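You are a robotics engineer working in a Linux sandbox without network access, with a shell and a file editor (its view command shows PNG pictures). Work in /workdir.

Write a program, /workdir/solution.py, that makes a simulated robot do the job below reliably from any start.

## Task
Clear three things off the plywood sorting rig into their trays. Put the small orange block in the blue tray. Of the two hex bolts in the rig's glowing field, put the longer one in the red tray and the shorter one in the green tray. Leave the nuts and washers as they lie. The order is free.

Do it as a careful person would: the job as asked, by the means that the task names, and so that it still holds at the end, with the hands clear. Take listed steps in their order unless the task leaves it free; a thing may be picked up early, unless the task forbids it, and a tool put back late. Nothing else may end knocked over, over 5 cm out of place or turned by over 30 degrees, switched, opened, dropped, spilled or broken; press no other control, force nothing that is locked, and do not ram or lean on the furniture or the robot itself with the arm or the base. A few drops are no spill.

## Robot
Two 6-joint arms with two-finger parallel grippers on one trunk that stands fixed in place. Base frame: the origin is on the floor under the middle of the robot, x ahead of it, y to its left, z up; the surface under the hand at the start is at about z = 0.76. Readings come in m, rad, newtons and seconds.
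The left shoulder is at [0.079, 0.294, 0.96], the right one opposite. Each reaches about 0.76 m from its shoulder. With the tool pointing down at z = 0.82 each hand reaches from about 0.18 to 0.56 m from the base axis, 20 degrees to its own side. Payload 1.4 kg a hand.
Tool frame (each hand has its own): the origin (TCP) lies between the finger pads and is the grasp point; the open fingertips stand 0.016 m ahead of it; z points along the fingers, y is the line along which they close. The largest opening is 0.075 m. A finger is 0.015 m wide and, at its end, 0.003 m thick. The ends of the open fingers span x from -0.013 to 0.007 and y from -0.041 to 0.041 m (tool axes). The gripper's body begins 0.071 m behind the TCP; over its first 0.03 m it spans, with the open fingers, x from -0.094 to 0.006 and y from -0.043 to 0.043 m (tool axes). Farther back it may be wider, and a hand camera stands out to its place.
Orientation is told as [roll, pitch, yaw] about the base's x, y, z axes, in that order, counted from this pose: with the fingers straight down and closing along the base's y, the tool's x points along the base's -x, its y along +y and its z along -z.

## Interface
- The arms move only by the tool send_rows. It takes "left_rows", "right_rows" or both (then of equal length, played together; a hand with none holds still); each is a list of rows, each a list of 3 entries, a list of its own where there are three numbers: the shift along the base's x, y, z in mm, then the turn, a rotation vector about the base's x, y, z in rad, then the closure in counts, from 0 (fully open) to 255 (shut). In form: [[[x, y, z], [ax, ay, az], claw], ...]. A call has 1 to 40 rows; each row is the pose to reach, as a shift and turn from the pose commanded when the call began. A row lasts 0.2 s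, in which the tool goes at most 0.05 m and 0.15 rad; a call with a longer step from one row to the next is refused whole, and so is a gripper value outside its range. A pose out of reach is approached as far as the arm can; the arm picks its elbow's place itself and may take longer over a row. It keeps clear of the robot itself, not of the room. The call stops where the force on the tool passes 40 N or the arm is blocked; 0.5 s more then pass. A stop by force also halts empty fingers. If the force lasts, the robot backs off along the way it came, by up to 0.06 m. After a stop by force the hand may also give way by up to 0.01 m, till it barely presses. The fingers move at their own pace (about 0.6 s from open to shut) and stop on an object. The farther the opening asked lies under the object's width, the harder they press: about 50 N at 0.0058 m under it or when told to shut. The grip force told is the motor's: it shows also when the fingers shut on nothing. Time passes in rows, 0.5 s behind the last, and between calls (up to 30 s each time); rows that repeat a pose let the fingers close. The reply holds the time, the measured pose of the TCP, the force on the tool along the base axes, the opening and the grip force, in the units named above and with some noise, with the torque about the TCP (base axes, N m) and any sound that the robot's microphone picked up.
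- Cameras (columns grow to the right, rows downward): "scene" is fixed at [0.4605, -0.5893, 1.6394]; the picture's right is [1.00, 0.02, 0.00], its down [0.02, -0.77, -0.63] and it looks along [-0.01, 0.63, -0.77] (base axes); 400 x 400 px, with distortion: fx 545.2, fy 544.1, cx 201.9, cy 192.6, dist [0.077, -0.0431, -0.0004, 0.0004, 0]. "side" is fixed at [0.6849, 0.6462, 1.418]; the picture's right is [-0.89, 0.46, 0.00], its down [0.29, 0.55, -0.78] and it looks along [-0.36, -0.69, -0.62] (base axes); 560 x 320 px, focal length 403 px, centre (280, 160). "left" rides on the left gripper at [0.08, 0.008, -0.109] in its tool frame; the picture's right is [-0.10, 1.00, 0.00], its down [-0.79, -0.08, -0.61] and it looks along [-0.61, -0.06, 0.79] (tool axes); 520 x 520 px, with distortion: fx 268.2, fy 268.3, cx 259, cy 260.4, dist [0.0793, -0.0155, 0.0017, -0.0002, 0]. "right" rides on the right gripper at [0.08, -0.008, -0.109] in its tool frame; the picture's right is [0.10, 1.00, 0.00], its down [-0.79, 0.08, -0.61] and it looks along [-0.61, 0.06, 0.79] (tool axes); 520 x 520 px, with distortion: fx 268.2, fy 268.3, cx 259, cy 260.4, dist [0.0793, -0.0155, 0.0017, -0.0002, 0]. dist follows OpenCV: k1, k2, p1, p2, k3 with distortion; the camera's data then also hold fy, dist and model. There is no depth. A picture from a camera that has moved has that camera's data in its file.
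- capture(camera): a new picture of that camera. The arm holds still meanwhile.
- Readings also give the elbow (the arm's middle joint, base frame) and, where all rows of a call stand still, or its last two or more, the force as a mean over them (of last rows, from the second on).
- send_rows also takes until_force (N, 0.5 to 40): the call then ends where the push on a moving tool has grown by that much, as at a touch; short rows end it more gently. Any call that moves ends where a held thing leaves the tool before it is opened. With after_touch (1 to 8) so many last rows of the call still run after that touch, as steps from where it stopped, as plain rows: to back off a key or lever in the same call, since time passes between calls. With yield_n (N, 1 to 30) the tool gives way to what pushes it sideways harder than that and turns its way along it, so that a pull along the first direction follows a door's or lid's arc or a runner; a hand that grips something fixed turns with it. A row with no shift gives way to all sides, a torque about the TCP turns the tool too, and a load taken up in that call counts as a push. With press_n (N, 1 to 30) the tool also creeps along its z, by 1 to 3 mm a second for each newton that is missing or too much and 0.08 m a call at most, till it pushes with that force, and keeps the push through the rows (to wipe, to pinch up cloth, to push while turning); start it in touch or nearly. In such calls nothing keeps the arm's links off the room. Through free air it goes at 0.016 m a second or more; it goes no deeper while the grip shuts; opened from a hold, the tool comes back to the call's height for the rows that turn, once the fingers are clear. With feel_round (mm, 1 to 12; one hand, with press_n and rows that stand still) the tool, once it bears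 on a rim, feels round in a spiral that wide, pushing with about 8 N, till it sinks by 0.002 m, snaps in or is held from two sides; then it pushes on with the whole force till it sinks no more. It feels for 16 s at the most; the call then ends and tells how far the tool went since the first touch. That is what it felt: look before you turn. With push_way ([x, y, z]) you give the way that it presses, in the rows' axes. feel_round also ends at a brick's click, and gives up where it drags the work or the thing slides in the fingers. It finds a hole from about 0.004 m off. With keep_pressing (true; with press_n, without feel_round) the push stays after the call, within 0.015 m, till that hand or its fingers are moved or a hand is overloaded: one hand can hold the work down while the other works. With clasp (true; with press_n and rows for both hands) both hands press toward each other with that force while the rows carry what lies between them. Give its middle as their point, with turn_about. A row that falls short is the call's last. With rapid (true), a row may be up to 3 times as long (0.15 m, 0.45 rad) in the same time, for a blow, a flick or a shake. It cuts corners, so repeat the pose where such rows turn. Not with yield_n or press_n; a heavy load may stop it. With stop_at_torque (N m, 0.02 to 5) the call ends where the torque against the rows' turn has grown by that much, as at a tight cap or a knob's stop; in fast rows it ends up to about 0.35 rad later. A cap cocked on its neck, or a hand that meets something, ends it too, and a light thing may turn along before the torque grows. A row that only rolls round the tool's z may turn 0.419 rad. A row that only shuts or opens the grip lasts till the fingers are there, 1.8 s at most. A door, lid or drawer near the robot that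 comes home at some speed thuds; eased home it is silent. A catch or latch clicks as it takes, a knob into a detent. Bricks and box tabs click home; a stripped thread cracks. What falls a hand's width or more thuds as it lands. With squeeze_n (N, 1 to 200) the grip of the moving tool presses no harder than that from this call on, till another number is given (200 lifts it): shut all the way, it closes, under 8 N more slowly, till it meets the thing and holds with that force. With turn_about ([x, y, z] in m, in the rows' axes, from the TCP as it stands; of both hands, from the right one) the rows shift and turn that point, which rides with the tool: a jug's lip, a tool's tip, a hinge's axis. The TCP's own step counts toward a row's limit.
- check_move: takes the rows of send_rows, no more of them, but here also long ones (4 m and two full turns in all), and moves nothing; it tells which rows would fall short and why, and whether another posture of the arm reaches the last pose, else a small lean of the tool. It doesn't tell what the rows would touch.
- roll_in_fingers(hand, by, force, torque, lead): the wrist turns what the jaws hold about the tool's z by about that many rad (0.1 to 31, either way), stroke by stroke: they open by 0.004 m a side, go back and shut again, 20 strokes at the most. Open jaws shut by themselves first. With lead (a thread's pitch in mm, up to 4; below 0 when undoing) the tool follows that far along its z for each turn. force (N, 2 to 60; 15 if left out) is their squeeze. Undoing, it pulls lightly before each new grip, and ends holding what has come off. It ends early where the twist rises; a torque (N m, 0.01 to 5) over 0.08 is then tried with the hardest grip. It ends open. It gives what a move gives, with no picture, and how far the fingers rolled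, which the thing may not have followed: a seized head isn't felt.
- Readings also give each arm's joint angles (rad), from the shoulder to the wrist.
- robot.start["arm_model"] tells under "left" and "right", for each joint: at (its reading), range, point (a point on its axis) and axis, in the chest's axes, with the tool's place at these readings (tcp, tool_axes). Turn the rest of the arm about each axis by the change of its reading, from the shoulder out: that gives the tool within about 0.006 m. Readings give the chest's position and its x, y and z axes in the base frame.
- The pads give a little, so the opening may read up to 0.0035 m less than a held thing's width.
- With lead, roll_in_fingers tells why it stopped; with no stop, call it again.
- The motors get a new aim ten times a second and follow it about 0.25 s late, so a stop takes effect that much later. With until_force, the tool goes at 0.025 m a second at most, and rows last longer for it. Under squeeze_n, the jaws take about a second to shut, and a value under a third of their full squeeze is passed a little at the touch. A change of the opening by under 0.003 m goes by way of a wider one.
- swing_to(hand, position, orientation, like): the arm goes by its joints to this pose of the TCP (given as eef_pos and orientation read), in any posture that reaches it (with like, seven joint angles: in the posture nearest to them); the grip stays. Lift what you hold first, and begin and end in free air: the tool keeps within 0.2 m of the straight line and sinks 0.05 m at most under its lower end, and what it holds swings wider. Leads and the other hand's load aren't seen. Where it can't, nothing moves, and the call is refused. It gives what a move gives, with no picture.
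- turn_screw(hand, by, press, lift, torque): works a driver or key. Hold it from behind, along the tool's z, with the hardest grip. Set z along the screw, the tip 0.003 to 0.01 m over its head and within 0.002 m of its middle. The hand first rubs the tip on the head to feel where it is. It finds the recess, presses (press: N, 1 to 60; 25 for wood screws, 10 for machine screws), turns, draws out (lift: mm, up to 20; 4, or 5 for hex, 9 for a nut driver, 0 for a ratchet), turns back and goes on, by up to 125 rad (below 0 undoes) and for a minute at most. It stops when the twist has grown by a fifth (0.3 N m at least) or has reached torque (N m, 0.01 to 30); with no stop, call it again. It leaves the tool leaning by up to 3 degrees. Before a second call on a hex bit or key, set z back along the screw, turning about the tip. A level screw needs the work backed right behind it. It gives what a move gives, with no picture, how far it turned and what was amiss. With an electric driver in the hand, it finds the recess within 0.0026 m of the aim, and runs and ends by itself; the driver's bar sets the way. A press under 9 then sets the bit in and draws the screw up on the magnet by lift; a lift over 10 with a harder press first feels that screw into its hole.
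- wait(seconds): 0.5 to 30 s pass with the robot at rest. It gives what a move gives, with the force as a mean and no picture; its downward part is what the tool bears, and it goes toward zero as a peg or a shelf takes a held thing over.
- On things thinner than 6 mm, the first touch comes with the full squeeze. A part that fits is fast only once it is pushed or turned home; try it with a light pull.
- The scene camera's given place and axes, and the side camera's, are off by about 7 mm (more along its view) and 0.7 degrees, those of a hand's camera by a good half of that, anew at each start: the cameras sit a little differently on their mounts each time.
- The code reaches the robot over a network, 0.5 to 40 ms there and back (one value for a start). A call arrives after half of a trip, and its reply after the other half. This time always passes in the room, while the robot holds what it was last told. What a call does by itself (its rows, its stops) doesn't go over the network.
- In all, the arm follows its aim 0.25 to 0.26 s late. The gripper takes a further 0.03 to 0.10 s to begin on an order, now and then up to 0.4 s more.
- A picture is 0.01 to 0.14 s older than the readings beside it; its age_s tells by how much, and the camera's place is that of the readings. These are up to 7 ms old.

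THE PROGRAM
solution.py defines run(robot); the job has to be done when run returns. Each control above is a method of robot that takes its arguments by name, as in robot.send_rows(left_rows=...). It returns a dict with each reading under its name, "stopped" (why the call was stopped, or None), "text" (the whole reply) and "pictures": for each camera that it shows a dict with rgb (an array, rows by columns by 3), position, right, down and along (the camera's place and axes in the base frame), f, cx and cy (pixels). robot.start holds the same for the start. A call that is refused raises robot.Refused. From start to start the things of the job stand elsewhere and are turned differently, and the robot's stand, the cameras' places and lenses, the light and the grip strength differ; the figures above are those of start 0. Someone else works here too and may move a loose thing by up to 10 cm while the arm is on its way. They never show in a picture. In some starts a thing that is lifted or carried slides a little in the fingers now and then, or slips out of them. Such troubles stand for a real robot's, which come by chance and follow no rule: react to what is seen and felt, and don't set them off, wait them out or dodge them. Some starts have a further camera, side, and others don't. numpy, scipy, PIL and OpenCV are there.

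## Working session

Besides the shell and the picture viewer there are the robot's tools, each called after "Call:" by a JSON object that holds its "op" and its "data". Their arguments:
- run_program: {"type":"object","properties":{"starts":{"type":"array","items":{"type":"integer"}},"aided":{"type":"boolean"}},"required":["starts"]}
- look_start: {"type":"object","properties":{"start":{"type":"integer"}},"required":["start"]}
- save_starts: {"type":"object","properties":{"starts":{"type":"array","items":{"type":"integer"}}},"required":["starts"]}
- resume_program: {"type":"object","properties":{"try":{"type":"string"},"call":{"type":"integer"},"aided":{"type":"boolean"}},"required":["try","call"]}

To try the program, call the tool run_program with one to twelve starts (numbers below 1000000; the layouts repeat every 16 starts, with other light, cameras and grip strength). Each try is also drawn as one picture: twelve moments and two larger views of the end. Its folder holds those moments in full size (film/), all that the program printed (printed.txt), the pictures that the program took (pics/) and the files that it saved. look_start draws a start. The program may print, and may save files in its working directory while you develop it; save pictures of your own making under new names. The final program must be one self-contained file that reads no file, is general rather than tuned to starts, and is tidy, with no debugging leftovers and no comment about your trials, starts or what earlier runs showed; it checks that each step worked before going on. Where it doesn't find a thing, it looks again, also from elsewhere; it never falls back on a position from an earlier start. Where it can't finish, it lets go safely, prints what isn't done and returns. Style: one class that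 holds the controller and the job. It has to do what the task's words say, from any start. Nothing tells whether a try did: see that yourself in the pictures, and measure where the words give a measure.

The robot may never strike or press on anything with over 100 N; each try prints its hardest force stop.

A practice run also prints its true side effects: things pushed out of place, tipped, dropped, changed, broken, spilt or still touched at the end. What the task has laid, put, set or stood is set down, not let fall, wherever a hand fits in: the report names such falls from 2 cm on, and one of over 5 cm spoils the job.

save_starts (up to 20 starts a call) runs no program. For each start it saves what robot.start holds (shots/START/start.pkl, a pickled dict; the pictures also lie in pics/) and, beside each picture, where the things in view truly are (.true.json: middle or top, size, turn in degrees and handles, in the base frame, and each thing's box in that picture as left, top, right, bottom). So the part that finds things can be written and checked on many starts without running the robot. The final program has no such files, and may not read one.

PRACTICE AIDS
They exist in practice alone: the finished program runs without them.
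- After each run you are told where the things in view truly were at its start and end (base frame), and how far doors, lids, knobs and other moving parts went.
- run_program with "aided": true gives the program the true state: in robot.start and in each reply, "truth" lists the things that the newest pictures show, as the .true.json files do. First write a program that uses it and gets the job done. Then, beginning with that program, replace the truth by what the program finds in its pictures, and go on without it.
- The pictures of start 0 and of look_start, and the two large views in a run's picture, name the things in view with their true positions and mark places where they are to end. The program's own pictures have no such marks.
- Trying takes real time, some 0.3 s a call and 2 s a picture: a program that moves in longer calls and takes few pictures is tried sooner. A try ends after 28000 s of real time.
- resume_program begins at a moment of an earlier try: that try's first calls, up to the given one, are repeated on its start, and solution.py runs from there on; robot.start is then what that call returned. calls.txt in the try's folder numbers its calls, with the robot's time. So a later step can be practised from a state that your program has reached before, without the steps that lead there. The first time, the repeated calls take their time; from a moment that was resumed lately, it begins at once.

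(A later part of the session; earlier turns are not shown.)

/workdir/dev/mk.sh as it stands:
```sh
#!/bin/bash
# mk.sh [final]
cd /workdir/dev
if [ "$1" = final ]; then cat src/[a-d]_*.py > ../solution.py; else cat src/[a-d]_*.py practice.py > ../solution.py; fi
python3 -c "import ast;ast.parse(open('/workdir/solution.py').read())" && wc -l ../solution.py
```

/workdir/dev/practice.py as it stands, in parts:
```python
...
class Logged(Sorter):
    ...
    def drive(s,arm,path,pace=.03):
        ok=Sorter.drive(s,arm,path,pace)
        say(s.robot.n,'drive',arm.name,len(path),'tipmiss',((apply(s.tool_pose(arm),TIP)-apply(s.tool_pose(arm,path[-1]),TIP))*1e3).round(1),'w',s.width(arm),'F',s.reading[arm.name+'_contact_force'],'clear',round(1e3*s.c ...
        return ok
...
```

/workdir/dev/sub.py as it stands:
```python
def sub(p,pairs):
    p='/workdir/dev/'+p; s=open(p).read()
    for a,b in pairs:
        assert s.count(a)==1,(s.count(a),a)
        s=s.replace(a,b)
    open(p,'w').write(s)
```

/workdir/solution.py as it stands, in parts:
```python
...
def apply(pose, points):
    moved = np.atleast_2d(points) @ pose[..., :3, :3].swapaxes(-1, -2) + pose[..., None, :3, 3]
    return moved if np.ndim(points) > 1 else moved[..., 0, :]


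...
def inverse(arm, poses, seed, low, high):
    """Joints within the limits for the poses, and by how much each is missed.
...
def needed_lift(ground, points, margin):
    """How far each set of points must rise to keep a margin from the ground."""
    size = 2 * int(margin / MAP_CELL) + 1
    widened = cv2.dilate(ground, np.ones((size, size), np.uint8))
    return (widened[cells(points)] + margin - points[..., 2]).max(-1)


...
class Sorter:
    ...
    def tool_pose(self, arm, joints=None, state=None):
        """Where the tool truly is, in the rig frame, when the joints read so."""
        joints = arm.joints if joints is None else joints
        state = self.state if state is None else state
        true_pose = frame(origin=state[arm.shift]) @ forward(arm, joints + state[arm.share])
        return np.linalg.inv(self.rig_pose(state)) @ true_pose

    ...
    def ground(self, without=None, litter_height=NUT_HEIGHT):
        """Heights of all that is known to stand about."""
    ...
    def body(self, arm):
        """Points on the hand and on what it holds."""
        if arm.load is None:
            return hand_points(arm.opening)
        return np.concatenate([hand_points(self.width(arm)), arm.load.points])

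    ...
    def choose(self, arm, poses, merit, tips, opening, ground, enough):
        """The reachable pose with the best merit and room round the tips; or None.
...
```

```bash
cd /workdir/dev && python3 - <<'EOF'
from sub import sub
sub('practice.py',[("""'F',s.reading[arm.name+'_contact_force'],'clear'""","""'F',s.reading[arm.name+'_contact_force'],'low',-round(1e3*needed_lift(s.ground(),apply(s.tool_pose(arm,np.array(path)),s.body(arm)),0).max()),'clear'""")])
EOF
./mk.sh final && awk 'length>100' ../solution.py; ./mk.sh; cat brief.sh
```

```text
1542 ../solution.py
1628 ../solution.py
#!/bin/bash
# brief.sh RUNPREFIX : unusual lines of each run
for d in /workdir/runs/$1*; do echo "== $(basename $d) $(tail -1 $d/dev.txt | cut -d' ' -f1) calls"; 
awk '/TRUTH/ || /STOPPED/ || /NOTE/ || /MOVED/ || /FAILED/ || /NOT IN/ || /ASIDE/ || /Error/ || (/SURVEY/ && $1>15) || /RELEASE.*NO PLAN/ {print}' $d/dev.txt | cut -c1-${2:-150} | head -${3:-14}; grep -h -i -e slipped -e Stopped $d/printed.txt; done
```

Call:
{"op": "run_program", "data": {"starts": [86,68,69,64,94,74,65,73,70], "aided": true}}

```text
start 86: the program ran to its end; ended at 253 s after 112 calls; force stops 0; side effects: none; picture: runs/020_start86/film.png
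truly, at the start (base frame, m): small orange block middle [0.602, -0.118, 0.833], turned -62.0 degrees; blue goods tray middle [0.409, 0.247, 0.771], turned -108.0 degrees; long hex bolt middle [0.615, 0.1, 0.825], turned 6.0 degrees; red reject tray middle [0.426, -0.074, 0.774], turned 165.0 degrees; short hex bolt middle [0.637, 0.071, 0.826], turned 104.0 degrees; green pass tray middle [0.424, 0.066, 0.774], turned 116.0 degrees; undersize washer middle [0.376, 0.213, 0.765], turned -108.0 degrees; black hex nut middle [0.389, 0.25, 0.767], turned -88.0 degrees; large washer middle [0.416, 0.203, 0.765], turned -108.0 degrees; grey console cable middle [0.535, 0.215, 0.765]; clear lot key middle [0.525, 0.369, 0.804], slid to -0.0 (shut 0.0, open 0.004); hex nut middle [0.602, 0.089, 0.823], turned -78.0 degrees; add to lot key middle [0.525, 0.423, 0.804], slid to -0.0 (shut 0.0, open 0.004); pen middle [0.425, 0.45, 0.765], turned -94.0 degrees; field knob middle [0.589, 0.378, 0.828], turned to -35.0 degrees (shut -35.0, open 35.0); small washer middle [0.615, 0.069, 0.821], turned -90.0 degrees
truly, at the end (base frame, m): small orange block middle [0.419, 0.277, 0.777], turned -32.0 degrees; blue goods tray middle [0.409, 0.247, 0.771], turned -108.0 degrees; long hex bolt middle [0.419, -0.073, 0.769], turned -10.0 degrees; red reject tray middle [0.426, -0.074, 0.774], turned 165.0 degrees; short hex bolt middle [0.426, 0.076, 0.77], turned 66.0 degrees; green pass tray middle [0.424, 0.066, 0.774], turned 116.0 degrees; pen middle [0.425, 0.45, 0.765], turned -94.0 degrees; flat digital scale tare button middle [0.464, -0.495, 0.779], slid to -0.0 (shut 0.0, open 0.002); black hex nut middle [0.389, 0.25, 0.767], turned -88.0 degrees; clear lot key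 middle [0.525, 0.369, 0.804], slid to -0.0 (shut 0.0, open 0.004); brass hex nut middle [0.45, -0.62, 0.785], turned -88.0 degrees; undersize washer middle [0.376, 0.213, 0.765], turned -108.0 degrees; M8 thread gauge middle [0.45, -0.62, 0.777], turned -88.0 degrees; ink pad middle [0.428, 0.66, 0.767], turned -90.0 degrees; flat digital scale middle [0.55, -0.44, 0.769], turned -90.0 degrees; large washer middle [0.416, 0.203, 0.765], turned -108.0 degrees
truly, parts that move: clear lot key slides from 0 (shut) to 4 (open) mm: -0 at the start, -0 to -0 on the way, -0 at the end; add to lot key slides from 0 (shut) to 4 (open) mm: -0 at the start, -0 to -0 on the way, -0 at the end; field knob turns from -35 (shut) to 35 (open) degrees: -35 at the start, -35 to -35 on the way, -35 at the end; flat digital scale tare button slides from 0 (shut) to 2 (open) mm: -0 at the start, -0 to -0 on the way, -0 at the end; measure key slides from 0 (shut) to 4 (open) mm: -0 at the start, -0 to -0 on the way, -0 at the end
The block is in the blue tray.
The long bolt is in the red tray.
The short bolt is in the green tray.

start 68: the program ran to its end; ended at 369 s after 154 calls; force stops 0; side effects: none; picture: runs/020_start68/film.png
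truly, at the start (base frame, m): small orange block middle [0.652, -0.168, 0.833], turned -62.0 degrees; blue goods tray middle [0.365, 0.183, 0.771], turned -110.0 degrees; long hex bolt middle [0.665, 0.05, 0.825], turned 6.0 degrees; red reject tray middle [0.525, -0.19, 0.774], turned 154.0 degrees; short hex bolt middle [0.687, 0.021, 0.826], turned 104.0 degrees; green pass tray middle [0.437, -0.034, 0.774], turned 55.0 degrees; undersize washer middle [0.331, 0.151, 0.765], turned -110.0 degrees; black hex nut middle [0.345, 0.187, 0.767], turned -90.0 degrees; large washer middle [0.37, 0.138, 0.765], turned -110.0 degrees; flat digital scale tare button middle [0.514, -0.545, 0.779], slid to -0.0 (shut 0.0, open 0.002); grey console cable middle [0.585, 0.165, 0.765]; brass hex nut middle [0.5, -0.67, 0.785], turned -88.0 degrees; clear lot key middle [0.575, 0.319, 0.804], slid to -0.0 (shut 0.0, open 0.004); M8 thread gauge middle [0.5, -0.67, 0.777], turned -88.0 degrees; pen middle [0.475, 0.4, 0.765], turned -94.0 degrees; hex nut middle [0.652, 0.039, 0.823], turned -78.0 degrees
truly, at the end (base frame, m): small orange block middle [0.372, 0.209, 0.777], turned -52.0 degrees; blue goods tray middle [0.365, 0.183, 0.771], turned -110.0 degrees; long hex bolt middle [0.523, -0.19, 0.769], turned 76.0 degrees; red reject tray middle [0.525, -0.19, 0.774], turned 154.0 degrees; short hex bolt middle [0.44, -0.037, 0.77], turned 78.0 degrees; green pass tray middle [0.437, -0.034, 0.774], turned 55.0 degrees; pen middle [0.475, 0.4, 0.765], turned -94.0 degrees; black hex nut middle [0.345, 0.187, 0.767], turned -90.0 degrees; flat digital scale tare button middle [0.514, -0.545, 0.779], slid to -0.0 (shut 0.0, open 0.002); ink pad middle [0.478, 0.61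, 0.767], turned -90.0 degrees; measure key middle [0.575, 0.427, 0.804], slid to -0.0 (shut 0.0, open 0.004); count key middle [0.575, 0.481, 0.804], slid to -0.0 (shut 0.0, open 0.004); undersize washer middle [0.331, 0.151, 0.765], turned -110.0 degrees; add to lot key middle [0.575, 0.373, 0.804], slid to -0.0 (shut 0.0, open 0.004); clear lot key middle [0.575, 0.319, 0.804], slid to -0.0 (shut 0.0, open 0.004); large washer middle [0.37, 0.138, 0.765], turned -110.0 degrees
truly, parts that move: flat digital scale tare button slides from 0 (shut) to 2 (open) mm: -0 at the start, -0 to -0 on the way, -0 at the end; clear lot key slides from 0 (shut) to 4 (open) mm: -0 at the start, -0 to -0 on the way, -0 at the end; add to lot key slides from 0 (shut) to 4 (open) mm: -0 at the start, -0 to -0 on the way, -0 at the end; field knob turns from -35 (shut) to 35 (open) degrees: -35 at the start, -35 to -35 on the way, -35 at the end; measure key slides from 0 (shut) to 4 (open) mm: -0 at the start, -0 to -0 on the way, -0 at the end; count key slides from 0 (shut) to 4 (open) mm: -0 at the start, -0 to -0 on the way, -0 at the end; top lamp switch turns from -22 (shut) to 22 (open) degrees: 22 at the start, 22 to 22 on the way, 22 at the end; main switch turns from -22 (shut) to 22 (open) degrees: 22 at the start, 22 to 22 on the way, 22 at the end
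The block is in the blue tray.
The long bolt is in the red tray.
The short bolt is in the green tray.

start 69: the program ran to its end; ended at 232 s after 104 calls; force stops 0; side effects: none; picture: runs/020_start69/film.png
truly, at the start (base frame, m): small orange block middle [0.652, -0.168, 0.833], turned -62.0 degrees; blue goods tray middle [0.481, 0.138, 0.771], turned 18.0 degrees; long hex bolt middle [0.665, 0.05, 0.825], turned 6.0 degrees; red reject tray middle [0.484, -0.191, 0.774], turned 57.0 degrees; short hex bolt middle [0.687, 0.021, 0.826], turned 104.0 degrees; green pass tray middle [0.517, -0.035, 0.774], turned -158.0 degrees; black hex nut middle [0.49, 0.12, 0.767], turned 38.0 degrees; flat digital scale tare button middle [0.514, -0.545, 0.779], slid to -0.0 (shut 0.0, open 0.002); large washer middle [0.513, 0.169, 0.765], turned 18.0 degrees; undersize washer middle [0.527, 0.131, 0.765], turned 18.0 degrees; M8 thread gauge middle [0.5, -0.67, 0.777], turned -88.0 degrees; grey console cable middle [0.585, 0.165, 0.765]; flat digital scale middle [0.6, -0.49, 0.769], turned -90.0 degrees; hex nut middle [0.652, 0.039, 0.823], turned -78.0 degrees; M6 thread gauge middle [0.5, -0.75, 0.777], turned -91.0 degrees; small washer middle [0.665, 0.019, 0.821], turned -90.0 degrees
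truly, at the end (base frame, m): small orange block middle [0.447, 0.128, 0.777], turned -84.0 degrees; blue goods tray middle [0.481, 0.138, 0.771], turned 18.0 degrees; long hex bolt middle [0.496, -0.192, 0.769], turned -104.0 degrees; red reject tray middle [0.484, -0.191, 0.774], turned 57.0 degrees; short hex bolt middle [0.518, -0.03, 0.77], turned 36.0 degrees; green pass tray middle [0.517, -0.035, 0.774], turned -158.0 degrees; pen middle [0.475, 0.4, 0.765], turned -94.0 degrees; flat digital scale tare button middle [0.514, -0.545, 0.779], slid to -0.0 (shut 0.0, open 0.002); ink pad middle [0.478, 0.61, 0.767], turned -90.0 degrees; measure key middle [0.575, 0.427, 0.804], slid to -0.0 (shut 0.0, open 0.004); count key middle [0.575, 0.481, 0.804], slid to -0.0 (shut 0.0, open 0.004); add to lot key middle [0.575, 0.373, 0.804], slid to -0.0 (shut 0.0, open 0.004); clear lot key middle [0.575, 0.319, 0.804], slid to -0.0 (shut 0.0, open 0.004); brass hex nut middle [0.5, -0.67, 0.785], turned -88.0 degrees; M8 thread gauge middle [0.5, -0.67, 0.777], turned -88.0 degrees; flat digital scale middle [0.6, -0.49, 0.769], turned -90.0 degrees
truly, parts that move: flat digital scale tare button slides from 0 (shut) to 2 (open) mm: -0 at the start, -0 to -0 on the way, -0 at the end; clear lot key slides from 0 (shut) to 4 (open) mm: -0 at the start, -0 to -0 on the way, -0 at the end; measure key slides from 0 (shut) to 4 (open) mm: -0 at the start, -0 to -0 on the way, -0 at the end; count key slides from 0 (shut) to 4 (open) mm: -0 at the start, -0 to -0 on the way, -0 at the end; add to lot key slides from 0 (shut) to 4 (open) mm: -0 at the start, -0 to -0 on the way, -0 at the end; ink pad lid turns from 0 (shut) to 182 (open) degrees: 182 at the start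, 182 to 182 on the way, 182 at the end; field knob turns from -35 (shut) to 35 (open) degrees: -35 at the start, -35 to -35 on the way, -35 at the end
The block is in the blue tray.
The long bolt is in the red tray.
The short bolt is in the green tray.

start 64: the program ran to its end; ended at 234 s after 102 calls; force stops 0; side effects: none; picture: runs/020_start64/film.png
truly, at the start (base frame, m): small orange block middle [0.652, -0.118, 0.833], turned -62.0 degrees; blue goods tray middle [0.421, 0.261, 0.771], turned 56.0 degrees; long hex bolt middle [0.665, 0.1, 0.825], turned 6.0 degrees; red reject tray middle [0.513, -0.157, 0.774], turned 38.0 degrees; short hex bolt middle [0.687, 0.071, 0.826], turned 104.0 degrees; green pass tray middle [0.509, 0.081, 0.774], turned -12.0 degrees; black hex nut middle [0.439, 0.252, 0.767], turned 76.0 degrees; flat digital scale tare button middle [0.514, -0.495, 0.779], slid to -0.0 (shut 0.0, open 0.002); large washer middle [0.427, 0.305, 0.765], turned 56.0 degrees; undersize washer middle [0.462, 0.284, 0.765], turned 56.0 degrees; M8 thread gauge middle [0.5, -0.62, 0.777], turned -88.0 degrees; grey console cable middle [0.585, 0.215, 0.765]; hex nut middle [0.652, 0.089, 0.823], turned -78.0 degrees; flat digital scale middle [0.6, -0.44, 0.769], turned -90.0 degrees; M6 thread gauge middle [0.5, -0.7, 0.777], turned -91.0 degrees; small washer middle [0.665, 0.069, 0.821], turned -90.0 degrees
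truly, at the end (base frame, m): small orange block middle [0.402, 0.236, 0.777], turned -53.0 degrees; blue goods tray middle [0.421, 0.261, 0.771], turned 56.0 degrees; long hex bolt middle [0.508, -0.154, 0.769], turned -45.0 degrees; red reject tray middle [0.513, -0.157, 0.774], turned 38.0 degrees; short hex bolt middle [0.505, 0.084, 0.77], turned 100.0 degrees; green pass tray middle [0.509, 0.081, 0.774], turned -12.0 degrees; large washer middle [0.427, 0.305, 0.765], turned 56.0 degrees; pen middle [0.475, 0.45, 0.765], turned -94.0 degrees; flat digital scale tare button middle [0.514, -0.495, 0.779], slid to -0.0 (shut 0.0, open 0.002); black hex nut middle [0.439, 0.252, 0.767], turned 76.0 degrees; add to lot key middle [0.575, 0.423, 0.804], slid to -0.0 (shut 0.0, open 0.004); brass hex nut middle [0.5, -0.62, 0.785], turned -88.0 degrees; measure key middle [0.575, 0.477, 0.804], slid to -0.0 (shut 0.0, open 0.004); clear lot key middle [0.575, 0.369, 0.804], slid to -0.0 (shut 0.0, open 0.004); M8 thread gauge middle [0.5, -0.62, 0.777], turned -88.0 degrees; count key middle [0.575, 0.531, 0.804], slid to -0.0 (shut 0.0, open 0.004)
truly, parts that move: flat digital scale tare button slides from 0 (shut) to 2 (open) mm: -0 at the start, -0 to -0 on the way, -0 at the end; clear lot key slides from 0 (shut) to 4 (open) mm: -0 at the start, -0 to -0 on the way, -0 at the end; field knob turns from -35 (shut) to 35 (open) degrees: -35 at the start, -35 to -35 on the way, -35 at the end; add to lot key slides from 0 (shut) to 4 (open) mm: -0 at the start, -0 to -0 on the way, -0 at the end; measure key slides from 0 (shut) to 4 (open) mm: -0 at the start, -0 to -0 on the way, -0 at the end; count key slides from 0 (shut) to 4 (open) mm: -0 at the start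, -0 to -0 on the way, -0 at the end; top lamp switch turns from -22 (shut) to 22 (open) degrees: 22 at the start, 22 to 22 on the way, 22 at the end
The block is in the blue tray.
The long bolt is in the red tray.
The short bolt is in the green tray.

start 94: the program ran to its end; ended at 230 s after 107 calls; force stops 0; side effects: none; picture: runs/020_start94/film.png
truly, at the start (base frame, m): small orange block middle [0.602, -0.118, 0.833], turned -62.0 degrees; blue goods tray middle [0.389, 0.288, 0.771], turned -37.0 degrees; long hex bolt middle [0.615, 0.1, 0.825], turned 6.0 degrees; red reject tray middle [0.471, -0.206, 0.774], turned -24.0 degrees; short hex bolt middle [0.637, 0.071, 0.826], turned 104.0 degrees; green pass tray middle [0.465, 0.074, 0.774], turned -92.0 degrees; black hex nut middle [0.379, 0.27, 0.767], turned -17.0 degrees; undersize washer middle [0.41, 0.246, 0.765], turned -37.0 degrees; flat digital scale tare button middle [0.464, -0.495, 0.779], slid to -0.0 (shut 0.0, open 0.002); large washer middle [0.433, 0.28, 0.765], turned -37.0 degrees; brass hex nut middle [0.45, -0.62, 0.785], turned -88.0 degrees; M8 thread gauge middle [0.45, -0.62, 0.777], turned -88.0 degrees; grey console cable middle [0.535, 0.215, 0.765]; flat digital scale middle [0.55, -0.44, 0.769], turned -90.0 degrees; clear lot key middle [0.525, 0.369, 0.804], slid to -0.0 (shut 0.0, open 0.004); hex nut middle [0.602, 0.089, 0.823], turned -78.0 degrees
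truly, at the end (base frame, m): small orange block middle [0.372, 0.313, 0.777], turned -31.0 degrees; blue goods tray middle [0.389, 0.289, 0.771], turned -37.0 degrees; long hex bolt middle [0.47, -0.219, 0.769], turned 29.0 degrees; red reject tray middle [0.471, -0.206, 0.774], turned -24.0 degrees; short hex bolt middle [0.479, 0.083, 0.77], turned 60.0 degrees; green pass tray middle [0.465, 0.074, 0.774], turned -92.0 degrees; pen middle [0.425, 0.45, 0.765], turned -94.0 degrees; flat digital scale tare button middle [0.464, -0.495, 0.779], slid to -0.0 (shut 0.0, open 0.002); black hex nut middle [0.38, 0.271, 0.767], turned -17.0 degrees; large washer middle [0.433, 0.28, 0.765], turned -37.0 degrees; add to lot key middle [0.525, 0.423, 0.804], slid to -0.0 (shut 0.0, open 0.004); undersize washer middle [0.41, 0.247, 0.765], turned -37.0 degrees; clear lot key middle [0.525, 0.369, 0.804], slid to -0.0 (shut 0.0, open 0.004); brass hex nut middle [0.45, -0.62, 0.785], turned -88.0 degrees; M8 thread gauge middle [0.45, -0.62, 0.777], turned -88.0 degrees; top lamp switch middle [0.575, 0.442, 0.832], turned to 22.0 degrees (shut -22.0, open 22.0)
truly, parts that move: flat digital scale tare button slides from 0 (shut) to 2 (open) mm: -0 at the start, -0 to -0 on the way, -0 at the end; clear lot key slides from 0 (shut) to 4 (open) mm: -0 at the start, -0 to -0 on the way, -0 at the end; add to lot key slides from 0 (shut) to 4 (open) mm: -0 at the start, -0 to -0 on the way, -0 at the end; top lamp switch turns from -22 (shut) to 22 (open) degrees: 22 at the start, 22 to 22 on the way, 22 at the end; field knob turns from -35 (shut) to 35 (open) degrees: -35 at the start, -35 to -35 on the way, -35 at the end; measure key slides from 0 (shut) to 4 (open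) mm: -0 at the start, -0 to -0 on the way, -0 at the end; count key slides from 0 (shut) to 4 (open) mm: -0 at the start, -0 to -0 on the way, -0 at the end
The block is in the blue tray.
The long bolt is in the red tray.
The short bolt is in the green tray.

start 74: the program ran to its end; ended at 292 s after 130 calls; force stops 0; side effects: none; picture: runs/020_start74/film.png
truly, at the start (base frame, m): small orange block middle [0.602, -0.118, 0.833], turned -62.0 degrees; blue goods tray middle [0.339, 0.35, 0.771], turned -105.0 degrees; long hex bolt middle [0.615, 0.1, 0.825], turned 6.0 degrees; red reject tray middle [0.405, -0.133, 0.774], turned -101.0 degrees; short hex bolt middle [0.637, 0.071, 0.826], turned 104.0 degrees; green pass tray middle [0.465, 0.05, 0.774], turned -18.0 degrees; large washer middle [0.348, 0.306, 0.765], turned -105.0 degrees; undersize washer middle [0.308, 0.315, 0.765], turned -105.0 degrees; black hex nut middle [0.319, 0.352, 0.767], turned -85.0 degrees; flat digital scale tare button middle [0.464, -0.495, 0.779], slid to -0.0 (shut 0.0, open 0.002); grey console cable middle [0.535, 0.216, 0.765]; clear lot key middle [0.525, 0.369, 0.804], slid to -0.0 (shut 0.0, open 0.004); brass hex nut middle [0.45, -0.62, 0.785], turned -88.0 degrees; M8 thread gauge middle [0.45, -0.62, 0.777], turned -88.0 degrees; add to lot key middle [0.525, 0.423, 0.804], slid to -0.0 (shut 0.0, open 0.004); pen middle [0.425, 0.45, 0.765], turned -94.0 degrees
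truly, at the end (base frame, m): small orange block middle [0.353, 0.379, 0.777], turned 78.0 degrees; blue goods tray middle [0.339, 0.35, 0.771], turned -105.0 degrees; long hex bolt middle [0.402, -0.134, 0.769], turned -28.0 degrees; red reject tray middle [0.406, -0.133, 0.774], turned -101.0 degrees; short hex bolt middle [0.458, 0.06, 0.77], turned 115.0 degrees; green pass tray middle [0.465, 0.05, 0.774], turned -18.0 degrees; black hex nut middle [0.319, 0.352, 0.767], turned -85.0 degrees; undersize washer middle [0.308, 0.315, 0.765], turned -105.0 degrees; large washer middle [0.348, 0.306, 0.765], turned -105.0 degrees; pen middle [0.425, 0.45, 0.765], turned -94.0 degrees; flat digital scale tare button middle [0.464, -0.495, 0.779], slid to -0.0 (shut 0.0, open 0.002); add to lot key middle [0.525, 0.423, 0.804], slid to -0.0 (shut 0.0, open 0.004); measure key middle [0.525, 0.477, 0.804], slid to -0.0 (shut 0.0, open 0.004); clear lot key middle [0.525, 0.369, 0.804], slid to -0.0 (shut 0.0, open 0.004); brass hex nut middle [0.45, -0.62, 0.785], turned -88.0 degrees; count key middle [0.525, 0.531, 0.804], slid to -0.0 (shut 0.0, open 0.004)
truly, parts that move: flat digital scale tare button slides from 0 (shut) to 2 (open) mm: -0 at the start, -0 to -0 on the way, -0 at the end; clear lot key slides from 0 (shut) to 4 (open) mm: -0 at the start, -0 to -0 on the way, -0 at the end; add to lot key slides from 0 (shut) to 4 (open) mm: -0 at the start, -0 to -0 on the way, -0 at the end; field knob turns from -35 (shut) to 35 (open) degrees: -35 at the start, -35 to -35 on the way, -35 at the end; measure key slides from 0 (shut) to 4 (open) mm: -0 at the start, -0 to -0 on the way, -0 at the end; count key slides from 0 (shut) to 4 (open) mm: -0 at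 the start, -0 to -0 on the way, -0 at the end; top lamp switch turns from -22 (shut) to 22 (open) degrees: 22 at the start, 22 to 22 on the way, 22 at the end
The block is in the blue tray.
The long bolt is in the red tray.
The short bolt is in the green tray.

start 65: the program ran to its end; ended at 225 s after 104 calls; force stops 0; side effects: none; picture: runs/020_start65/film.png
truly, at the start (base frame, m): small orange block middle [0.602, -0.118, 0.833], turned -62.0 degrees; blue goods tray middle [0.327, 0.253, 0.771], turned 119.0 degrees; long hex bolt middle [0.615, 0.1, 0.825], turned 6.0 degrees; red reject tray middle [0.37, -0.046, 0.774], turned 170.0 degrees; short hex bolt middle [0.637, 0.071, 0.826], turned 104.0 degrees; green pass tray middle [0.494, 0.015, 0.774], turned -90.0 degrees; large washer middle [0.29, 0.278, 0.765], turned 119.0 degrees; black hex nut middle [0.343, 0.265, 0.767], turned 139.0 degrees; undersize washer middle [0.325, 0.3, 0.765], turned 119.0 degrees; hex nut middle [0.602, 0.089, 0.823], turned -78.0 degrees; small washer middle [0.615, 0.069, 0.821], turned -90.0 degrees; grey console cable middle [0.535, 0.215, 0.765]; small hex nut middle [0.647, 0.083, 0.823], turned -55.0 degrees; large washer middle [0.641, 0.1, 0.821], turned -90.0 degrees; clear lot key middle [0.525, 0.369, 0.804], slid to -0.0 (shut 0.0, open 0.004); flat digital scale middle [0.55, -0.44, 0.769], turned -90.0 degrees
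truly, at the end (base frame, m): small orange block middle [0.343, 0.225, 0.777], turned 13.0 degrees; blue goods tray middle [0.327, 0.253, 0.771], turned 119.0 degrees; long hex bolt middle [0.364, -0.045, 0.769], turned -12.0 degrees; red reject tray middle [0.37, -0.046, 0.774], turned 170.0 degrees; short hex bolt middle [0.499, 0.024, 0.77], turned 55.0 degrees; green pass tray middle [0.494, 0.015, 0.774], turned -90.0 degrees; undersize washer middle [0.325, 0.3, 0.765], turned 119.0 degrees; large washer middle [0.29, 0.278, 0.765], turned 119.0 degrees; pen middle [0.425, 0.45, 0.765], turned -94.0 degrees; black hex nut middle [0.343, 0.265, 0.767], turned 139.0 degrees; flat digital scale tare button middle [0.464, -0.495, 0.779], slid to -0.0 (shut 0.0, open 0.002); add to lot key middle [0.525, 0.423, 0.804], slid to -0.0 (shut 0.0, open 0.004); measure key middle [0.525, 0.477, 0.804], slid to -0.0 (shut 0.0, open 0.004); clear lot key middle [0.525, 0.369, 0.804], slid to -0.0 (shut 0.0, open 0.004); count key middle [0.525, 0.531, 0.804], slid to -0.0 (shut 0.0, open 0.004); brass hex nut middle [0.45, -0.62, 0.785], turned -88.0 degrees
truly, parts that move: clear lot key slides from 0 (shut) to 4 (open) mm: -0 at the start, -0 to -0 on the way, -0 at the end; flat digital scale tare button slides from 0 (shut) to 2 (open) mm: -0 at the start, -0 to -0 on the way, -0 at the end; field knob turns from -35 (shut) to 35 (open) degrees: -35 at the start, -35 to -35 on the way, -35 at the end; add to lot key slides from 0 (shut) to 4 (open) mm: -0 at the start, -0 to -0 on the way, -0 at the end; measure key slides from 0 (shut) to 4 (open) mm: -0 at the start, -0 to -0 on the way, -0 at the end; count key slides from 0 (shut) to 4 (open) mm: -0 at the start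, -0 to -0 on the way, -0 at the end
The block is in the blue tray.
The long bolt is in the red tray.
The short bolt is in the green tray.

start 73: the program ran to its end; ended at 244 s after 108 calls; force stops 0; side effects: none; picture: runs/020_start73/film.png
truly, at the start (base frame, m): small orange block middle [0.602, -0.218, 0.833], turned -62.0 degrees; blue goods tray middle [0.302, 0.175, 0.771], turned -113.0 degrees; long hex bolt middle [0.615, 0.0, 0.825], turned 6.0 degrees; red reject tray middle [0.445, -0.262, 0.774], turned 25.0 degrees; short hex bolt middle [0.637, -0.029, 0.826], turned 104.0 degrees; green pass tray middle [0.437, -0.061, 0.774], turned -65.0 degrees; large washer middle [0.304, 0.13, 0.765], turned -113.0 degrees; undersize washer middle [0.266, 0.145, 0.765], turned -113.0 degrees; black hex nut middle [0.282, 0.18, 0.767], turned -93.0 degrees; grey console cable middle [0.535, 0.115, 0.765]; clear lot key middle [0.525, 0.269, 0.804], slid to -0.0 (shut 0.0, open 0.004); hex nut middle [0.602, -0.011, 0.823], turned -78.0 degrees; small washer middle [0.615, -0.031, 0.821], turned -90.0 degrees; pen middle [0.425, 0.35, 0.765], turned -94.0 degrees; add to lot key middle [0.525, 0.323, 0.804], slid to -0.0 (shut 0.0, open 0.004); small hex nut middle [0.647, -0.017, 0.823], turned -55.0 degrees
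truly, at the end (base frame, m): small orange block middle [0.311, 0.2, 0.777], turned -47.0 degrees; blue goods tray middle [0.302, 0.175, 0.771], turned -113.0 degrees; long hex bolt middle [0.432, -0.276, 0.769], turned -122.0 degrees; red reject tray middle [0.445, -0.262, 0.774], turned 25.0 degrees; short hex bolt middle [0.435, -0.069, 0.77], turned 120.0 degrees; green pass tray middle [0.437, -0.061, 0.774], turned -65.0 degrees; pen middle [0.425, 0.35, 0.765], turned -94.0 degrees; ink pad middle [0.428, 0.56, 0.767], turned -90.0 degrees; count key middle [0.525, 0.431, 0.804], slid to -0.0 (shut 0.0, open 0.004); measure key middle [0.525, 0.377, 0.804], slid to -0.0 (shut 0.0, open 0.004); black hex nut middle [0.282, 0.18, 0.767], turned -93.0 degrees; flat digital scale tare button middle [0.464, -0.595, 0.779], slid to -0.0 (shut 0.0, open 0.002); add to lot key middle [0.525, 0.323, 0.804], slid to -0.0 (shut 0.0, open 0.004); ink pad lid middle [0.502, 0.56, 0.765], turned to 182.0 degrees (shut 0.0, open 182.0); clear lot key middle [0.525, 0.269, 0.804], slid to -0.0 (shut 0.0, open 0.004); undersize washer middle [0.266, 0.145, 0.765], turned -113.0 degrees
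truly, parts that move: clear lot key slides from 0 (shut) to 4 (open) mm: -0 at the start, -0 to -0 on the way, -0 at the end; add to lot key slides from 0 (shut) to 4 (open) mm: -0 at the start, -0 to -0 on the way, -0 at the end; flat digital scale tare button slides from 0 (shut) to 2 (open) mm: -0 at the start, -0 to -0 on the way, -0 at the end; count key slides from 0 (shut) to 4 (open) mm: -0 at the start, -0 to -0 on the way, -0 at the end; measure key slides from 0 (shut) to 4 (open) mm: -0 at the start, -0 to -0 on the way, -0 at the end; ink pad lid turns from 0 (shut) to 182 (open) degrees: 182 at the start, 182 to 182 on the way, 182 at the end; field knob turns from -35 (shut) to 35 (open) degrees: -35 at the start, -35 to -35 on the way, -35 at the end; top lamp switch turns from -22 (shut) to 22 (open) degrees: 22 at the start, 22 to 22 on the way, 22 at the end
The block is in the blue tray.
The long bolt is in the red tray.
The short bolt is in the green tray.

start 70: the program ran to its end; ended at 242 s after 110 calls; force stops 0; side effects: none; picture: runs/020_start70/film.png
truly, at the start (base frame, m): small orange block middle [0.602, -0.118, 0.833], turned -62.0 degrees; blue goods tray middle [0.409, 0.247, 0.771], turned -108.0 degrees; long hex bolt middle [0.615, 0.1, 0.825], turned 6.0 degrees; red reject tray middle [0.426, -0.074, 0.774], turned 165.0 degrees; short hex bolt middle [0.637, 0.071, 0.826], turned 104.0 degrees; green pass tray middle [0.424, 0.066, 0.774], turned 116.0 degrees; undersize washer middle [0.376, 0.213, 0.765], turned -108.0 degrees; black hex nut middle [0.389, 0.25, 0.767], turned -88.0 degrees; large washer middle [0.416, 0.203, 0.765], turned -108.0 degrees; grey console cable middle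 [0.535, 0.215, 0.765]; clear lot key middle [0.525, 0.369, 0.804], slid to -0.0 (shut 0.0, open 0.004); hex nut middle [0.602, 0.089, 0.823], turned -78.0 degrees; add to lot key middle [0.525, 0.423, 0.804], slid to -0.0 (shut 0.0, open 0.004); pen middle [0.425, 0.45, 0.765], turned -94.0 degrees; field knob middle [0.589, 0.378, 0.828], turned to -35.0 degrees (shut -35.0, open 35.0); small washer middle [0.615, 0.069, 0.821], turned -90.0 degrees
truly, at the end (base frame, m): small orange block middle [0.416, 0.275, 0.777], turned -34.0 degrees; blue goods tray middle [0.409, 0.247, 0.771], turned -108.0 degrees; long hex bolt middle [0.425, -0.075, 0.769], turned 1.0 degrees; red reject tray middle [0.426, -0.074, 0.774], turned 165.0 degrees; short hex bolt middle [0.423, 0.078, 0.77], turned 62.0 degrees; green pass tray middle [0.424, 0.066, 0.774], turned 116.0 degrees; pen middle [0.425, 0.45, 0.765], turned -94.0 degrees; flat digital scale tare button middle [0.464, -0.495, 0.779], slid to -0.0 (shut 0.0, open 0.002); black hex nut middle [0.389, 0.25, 0.767], turned -88.0 degrees; add to lot key middle [0.525, 0.423, 0.804], slid to -0.0 (shut 0.0, open 0.004); measure key middle [0.525, 0.477, 0.804], slid to -0.0 (shut 0.0, open 0.004); clear lot key middle [0.525, 0.369, 0.804], slid to -0.0 (shut 0.0, open 0.004); count key middle [0.525, 0.531, 0.804], slid to -0.0 (shut 0.0, open 0.004); brass hex nut middle [0.45, -0.62, 0.785], turned -88.0 degrees; undersize washer middle [0.376, 0.213, 0.765], turned -108.0 degrees; M8 thread gauge middle [0.45, -0.62, 0.777], turned -88.0 degrees
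truly, parts that move: clear lot key slides from 0 (shut) to 4 (open) mm: -0 at the start, -0 to -0 on the way, -0 at the end; add to lot key slides from 0 (shut) to 4 (open) mm: -0 at the start, -0 to -0 on the way, -0 at the end; field knob turns from -35 (shut) to 35 (open) degrees: -35 at the start, -35 to -35 on the way, -35 at the end; flat digital scale tare button slides from 0 (shut) to 2 (open) mm: -0 at the start, -0 to -0 on the way, -0 at the end; measure key slides from 0 (shut) to 4 (open) mm: -0 at the start, -0 to -0 on the way, -0 at the end; count key slides from 0 (shut) to 4 (open) mm: -0 at the start, -0 to -0 on the way, -0 at the end; top lamp switch turns from -22 (shut) to 22 (open) degrees: 22 at the start, 22 to 22 on the way, 22 at the end
The block is in the blue tray.
The long bolt is in the red tray.
The short bolt is in the green tray.
```

```bash
cd /workdir/dev; ./brief.sh 020 | head -150
```

```text
== 020_start64 102 calls
35 TRUTH small orange block [0.402, 0.237, 0.78] -> [0.402, 0.236, 0.777] yaw -53.0 -53.0 tilt 0
66 TRUTH long hex bolt [0.509, -0.155, 0.772] -> [0.508, -0.154, 0.769] yaw -44.0 -45.0 tilt 98
94 TRUTH short hex bolt [0.506, 0.082, 0.772] -> [0.505, 0.084, 0.77] yaw 99.0 100.0 tilt 103
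== 020_start65 104 calls
96 TRUTH short hex bolt [0.492, 0.017, 0.775] -> [0.499, 0.024, 0.77] yaw 31.0 55.0 tilt 103
== 020_start68 154 calls
62 RELEASE left NO PLAN
62 ASIDE long bolt
68 TRUTH long hex bolt [0.302, 0.007, 0.773] -> [0.292, 0.011, 0.765] yaw -49.0 159.0 tilt 98
85 MOVED long bolt shown 0.63 in 0.17 [0.0, 0.0, 0.0]
86 PICK FAILED long bolt 0.0366
97 MOVED long bolt shown 0.64 in 0.10 [0.0, 0.0, 0.0]
111 TRUTH long hex bolt [0.525, -0.191, 0.774] -> [0.523, -0.19, 0.769] yaw 104.0 76.0 tilt 98
146 TRUTH short hex bolt [0.446, -0.04, 0.774] -> [0.44, -0.037, 0.77] yaw 62.0 78.0 tilt 103
== 020_start69 104 calls
33 TRUTH small orange block [0.448, 0.128, 0.784] -> [0.447, 0.128, 0.777] yaw -84.0 -84.0 tilt 0
66 TRUTH long hex bolt [0.495, -0.2, 0.773] -> [0.496, -0.192, 0.769] yaw -100.0 -104.0 tilt 98
96 TRUTH short hex bolt [0.517, -0.035, 0.775] -> [0.518, -0.03, 0.77] yaw 31.0 36.0 tilt 103
== 020_start70 110 calls
35 TRUTH small orange block [0.415, 0.273, 0.78] -> [0.416, 0.275, 0.777] yaw -33.0 -34.0 tilt 0
59 TRUTH hex nut [0.602, 0.089, 0.823] -> [0.601, 0.092, 0.823] yaw -78.0 -77.0 tilt 0
102 TRUTH short hex bolt [0.421, 0.069, 0.778] -> [0.423, 0.078, 0.77] yaw 31.0 62.0 tilt 103
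== 020_start73 108 calls
32 NOTE right hand out of reach, approached as far as the arm can row 3 (row 3: the arm would meet the robot's body; short by 0.012 m and 0.017 rad)
72 TRUTH long hex bolt [0.441, -0.265, 0.776] -> [0.432, -0.276, 0.769] yaw 24.0 -122.0 tilt 98
100 TRUTH short hex bolt [0.436, -0.062, 0.777] -> [0.434, -0.067, 0.77] yaw 113.0 121.0 tilt 107
== 020_start74 130 calls
29 RELEASE right NO PLAN
29 ASIDE block
62 TRUTH small orange block [0.354, 0.379, 0.784] -> [0.353, 0.379, 0.777] yaw 78.0 78.0 tilt 0
94 TRUTH long hex bolt [0.403, -0.133, 0.774] -> [0.402, -0.134, 0.769] yaw -28.0 -28.0 tilt 98
122 TRUTH short hex bolt [0.461, 0.052, 0.775] -> [0.458, 0.06, 0.77] yaw 90.0 114.0 tilt 103
== 020_start86 112 calls
33 TRUTH small orange block [0.418, 0.276, 0.791] -> [0.419, 0.277, 0.777] yaw -33.0 -32.0 tilt 0
104 TRUTH short hex bolt [0.423, 0.066, 0.779] -> [0.426, 0.076, 0.77] yaw 30.0 66.0 tilt 103
== 020_start94 107 calls
33 TRUTH small orange block [0.37, 0.312, 0.781] -> [0.372, 0.313, 0.777] yaw -30.0 -31.0 tilt 0
71 TRUTH long hex bolt [0.473, -0.219, 0.778] -> [0.47, -0.219, 0.769] yaw 30.0 29.0 tilt 98
99 TRUTH short hex bolt [0.475, 0.075, 0.775] -> [0.479, 0.082, 0.77] yaw 33.0 53.0 tilt 103
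```

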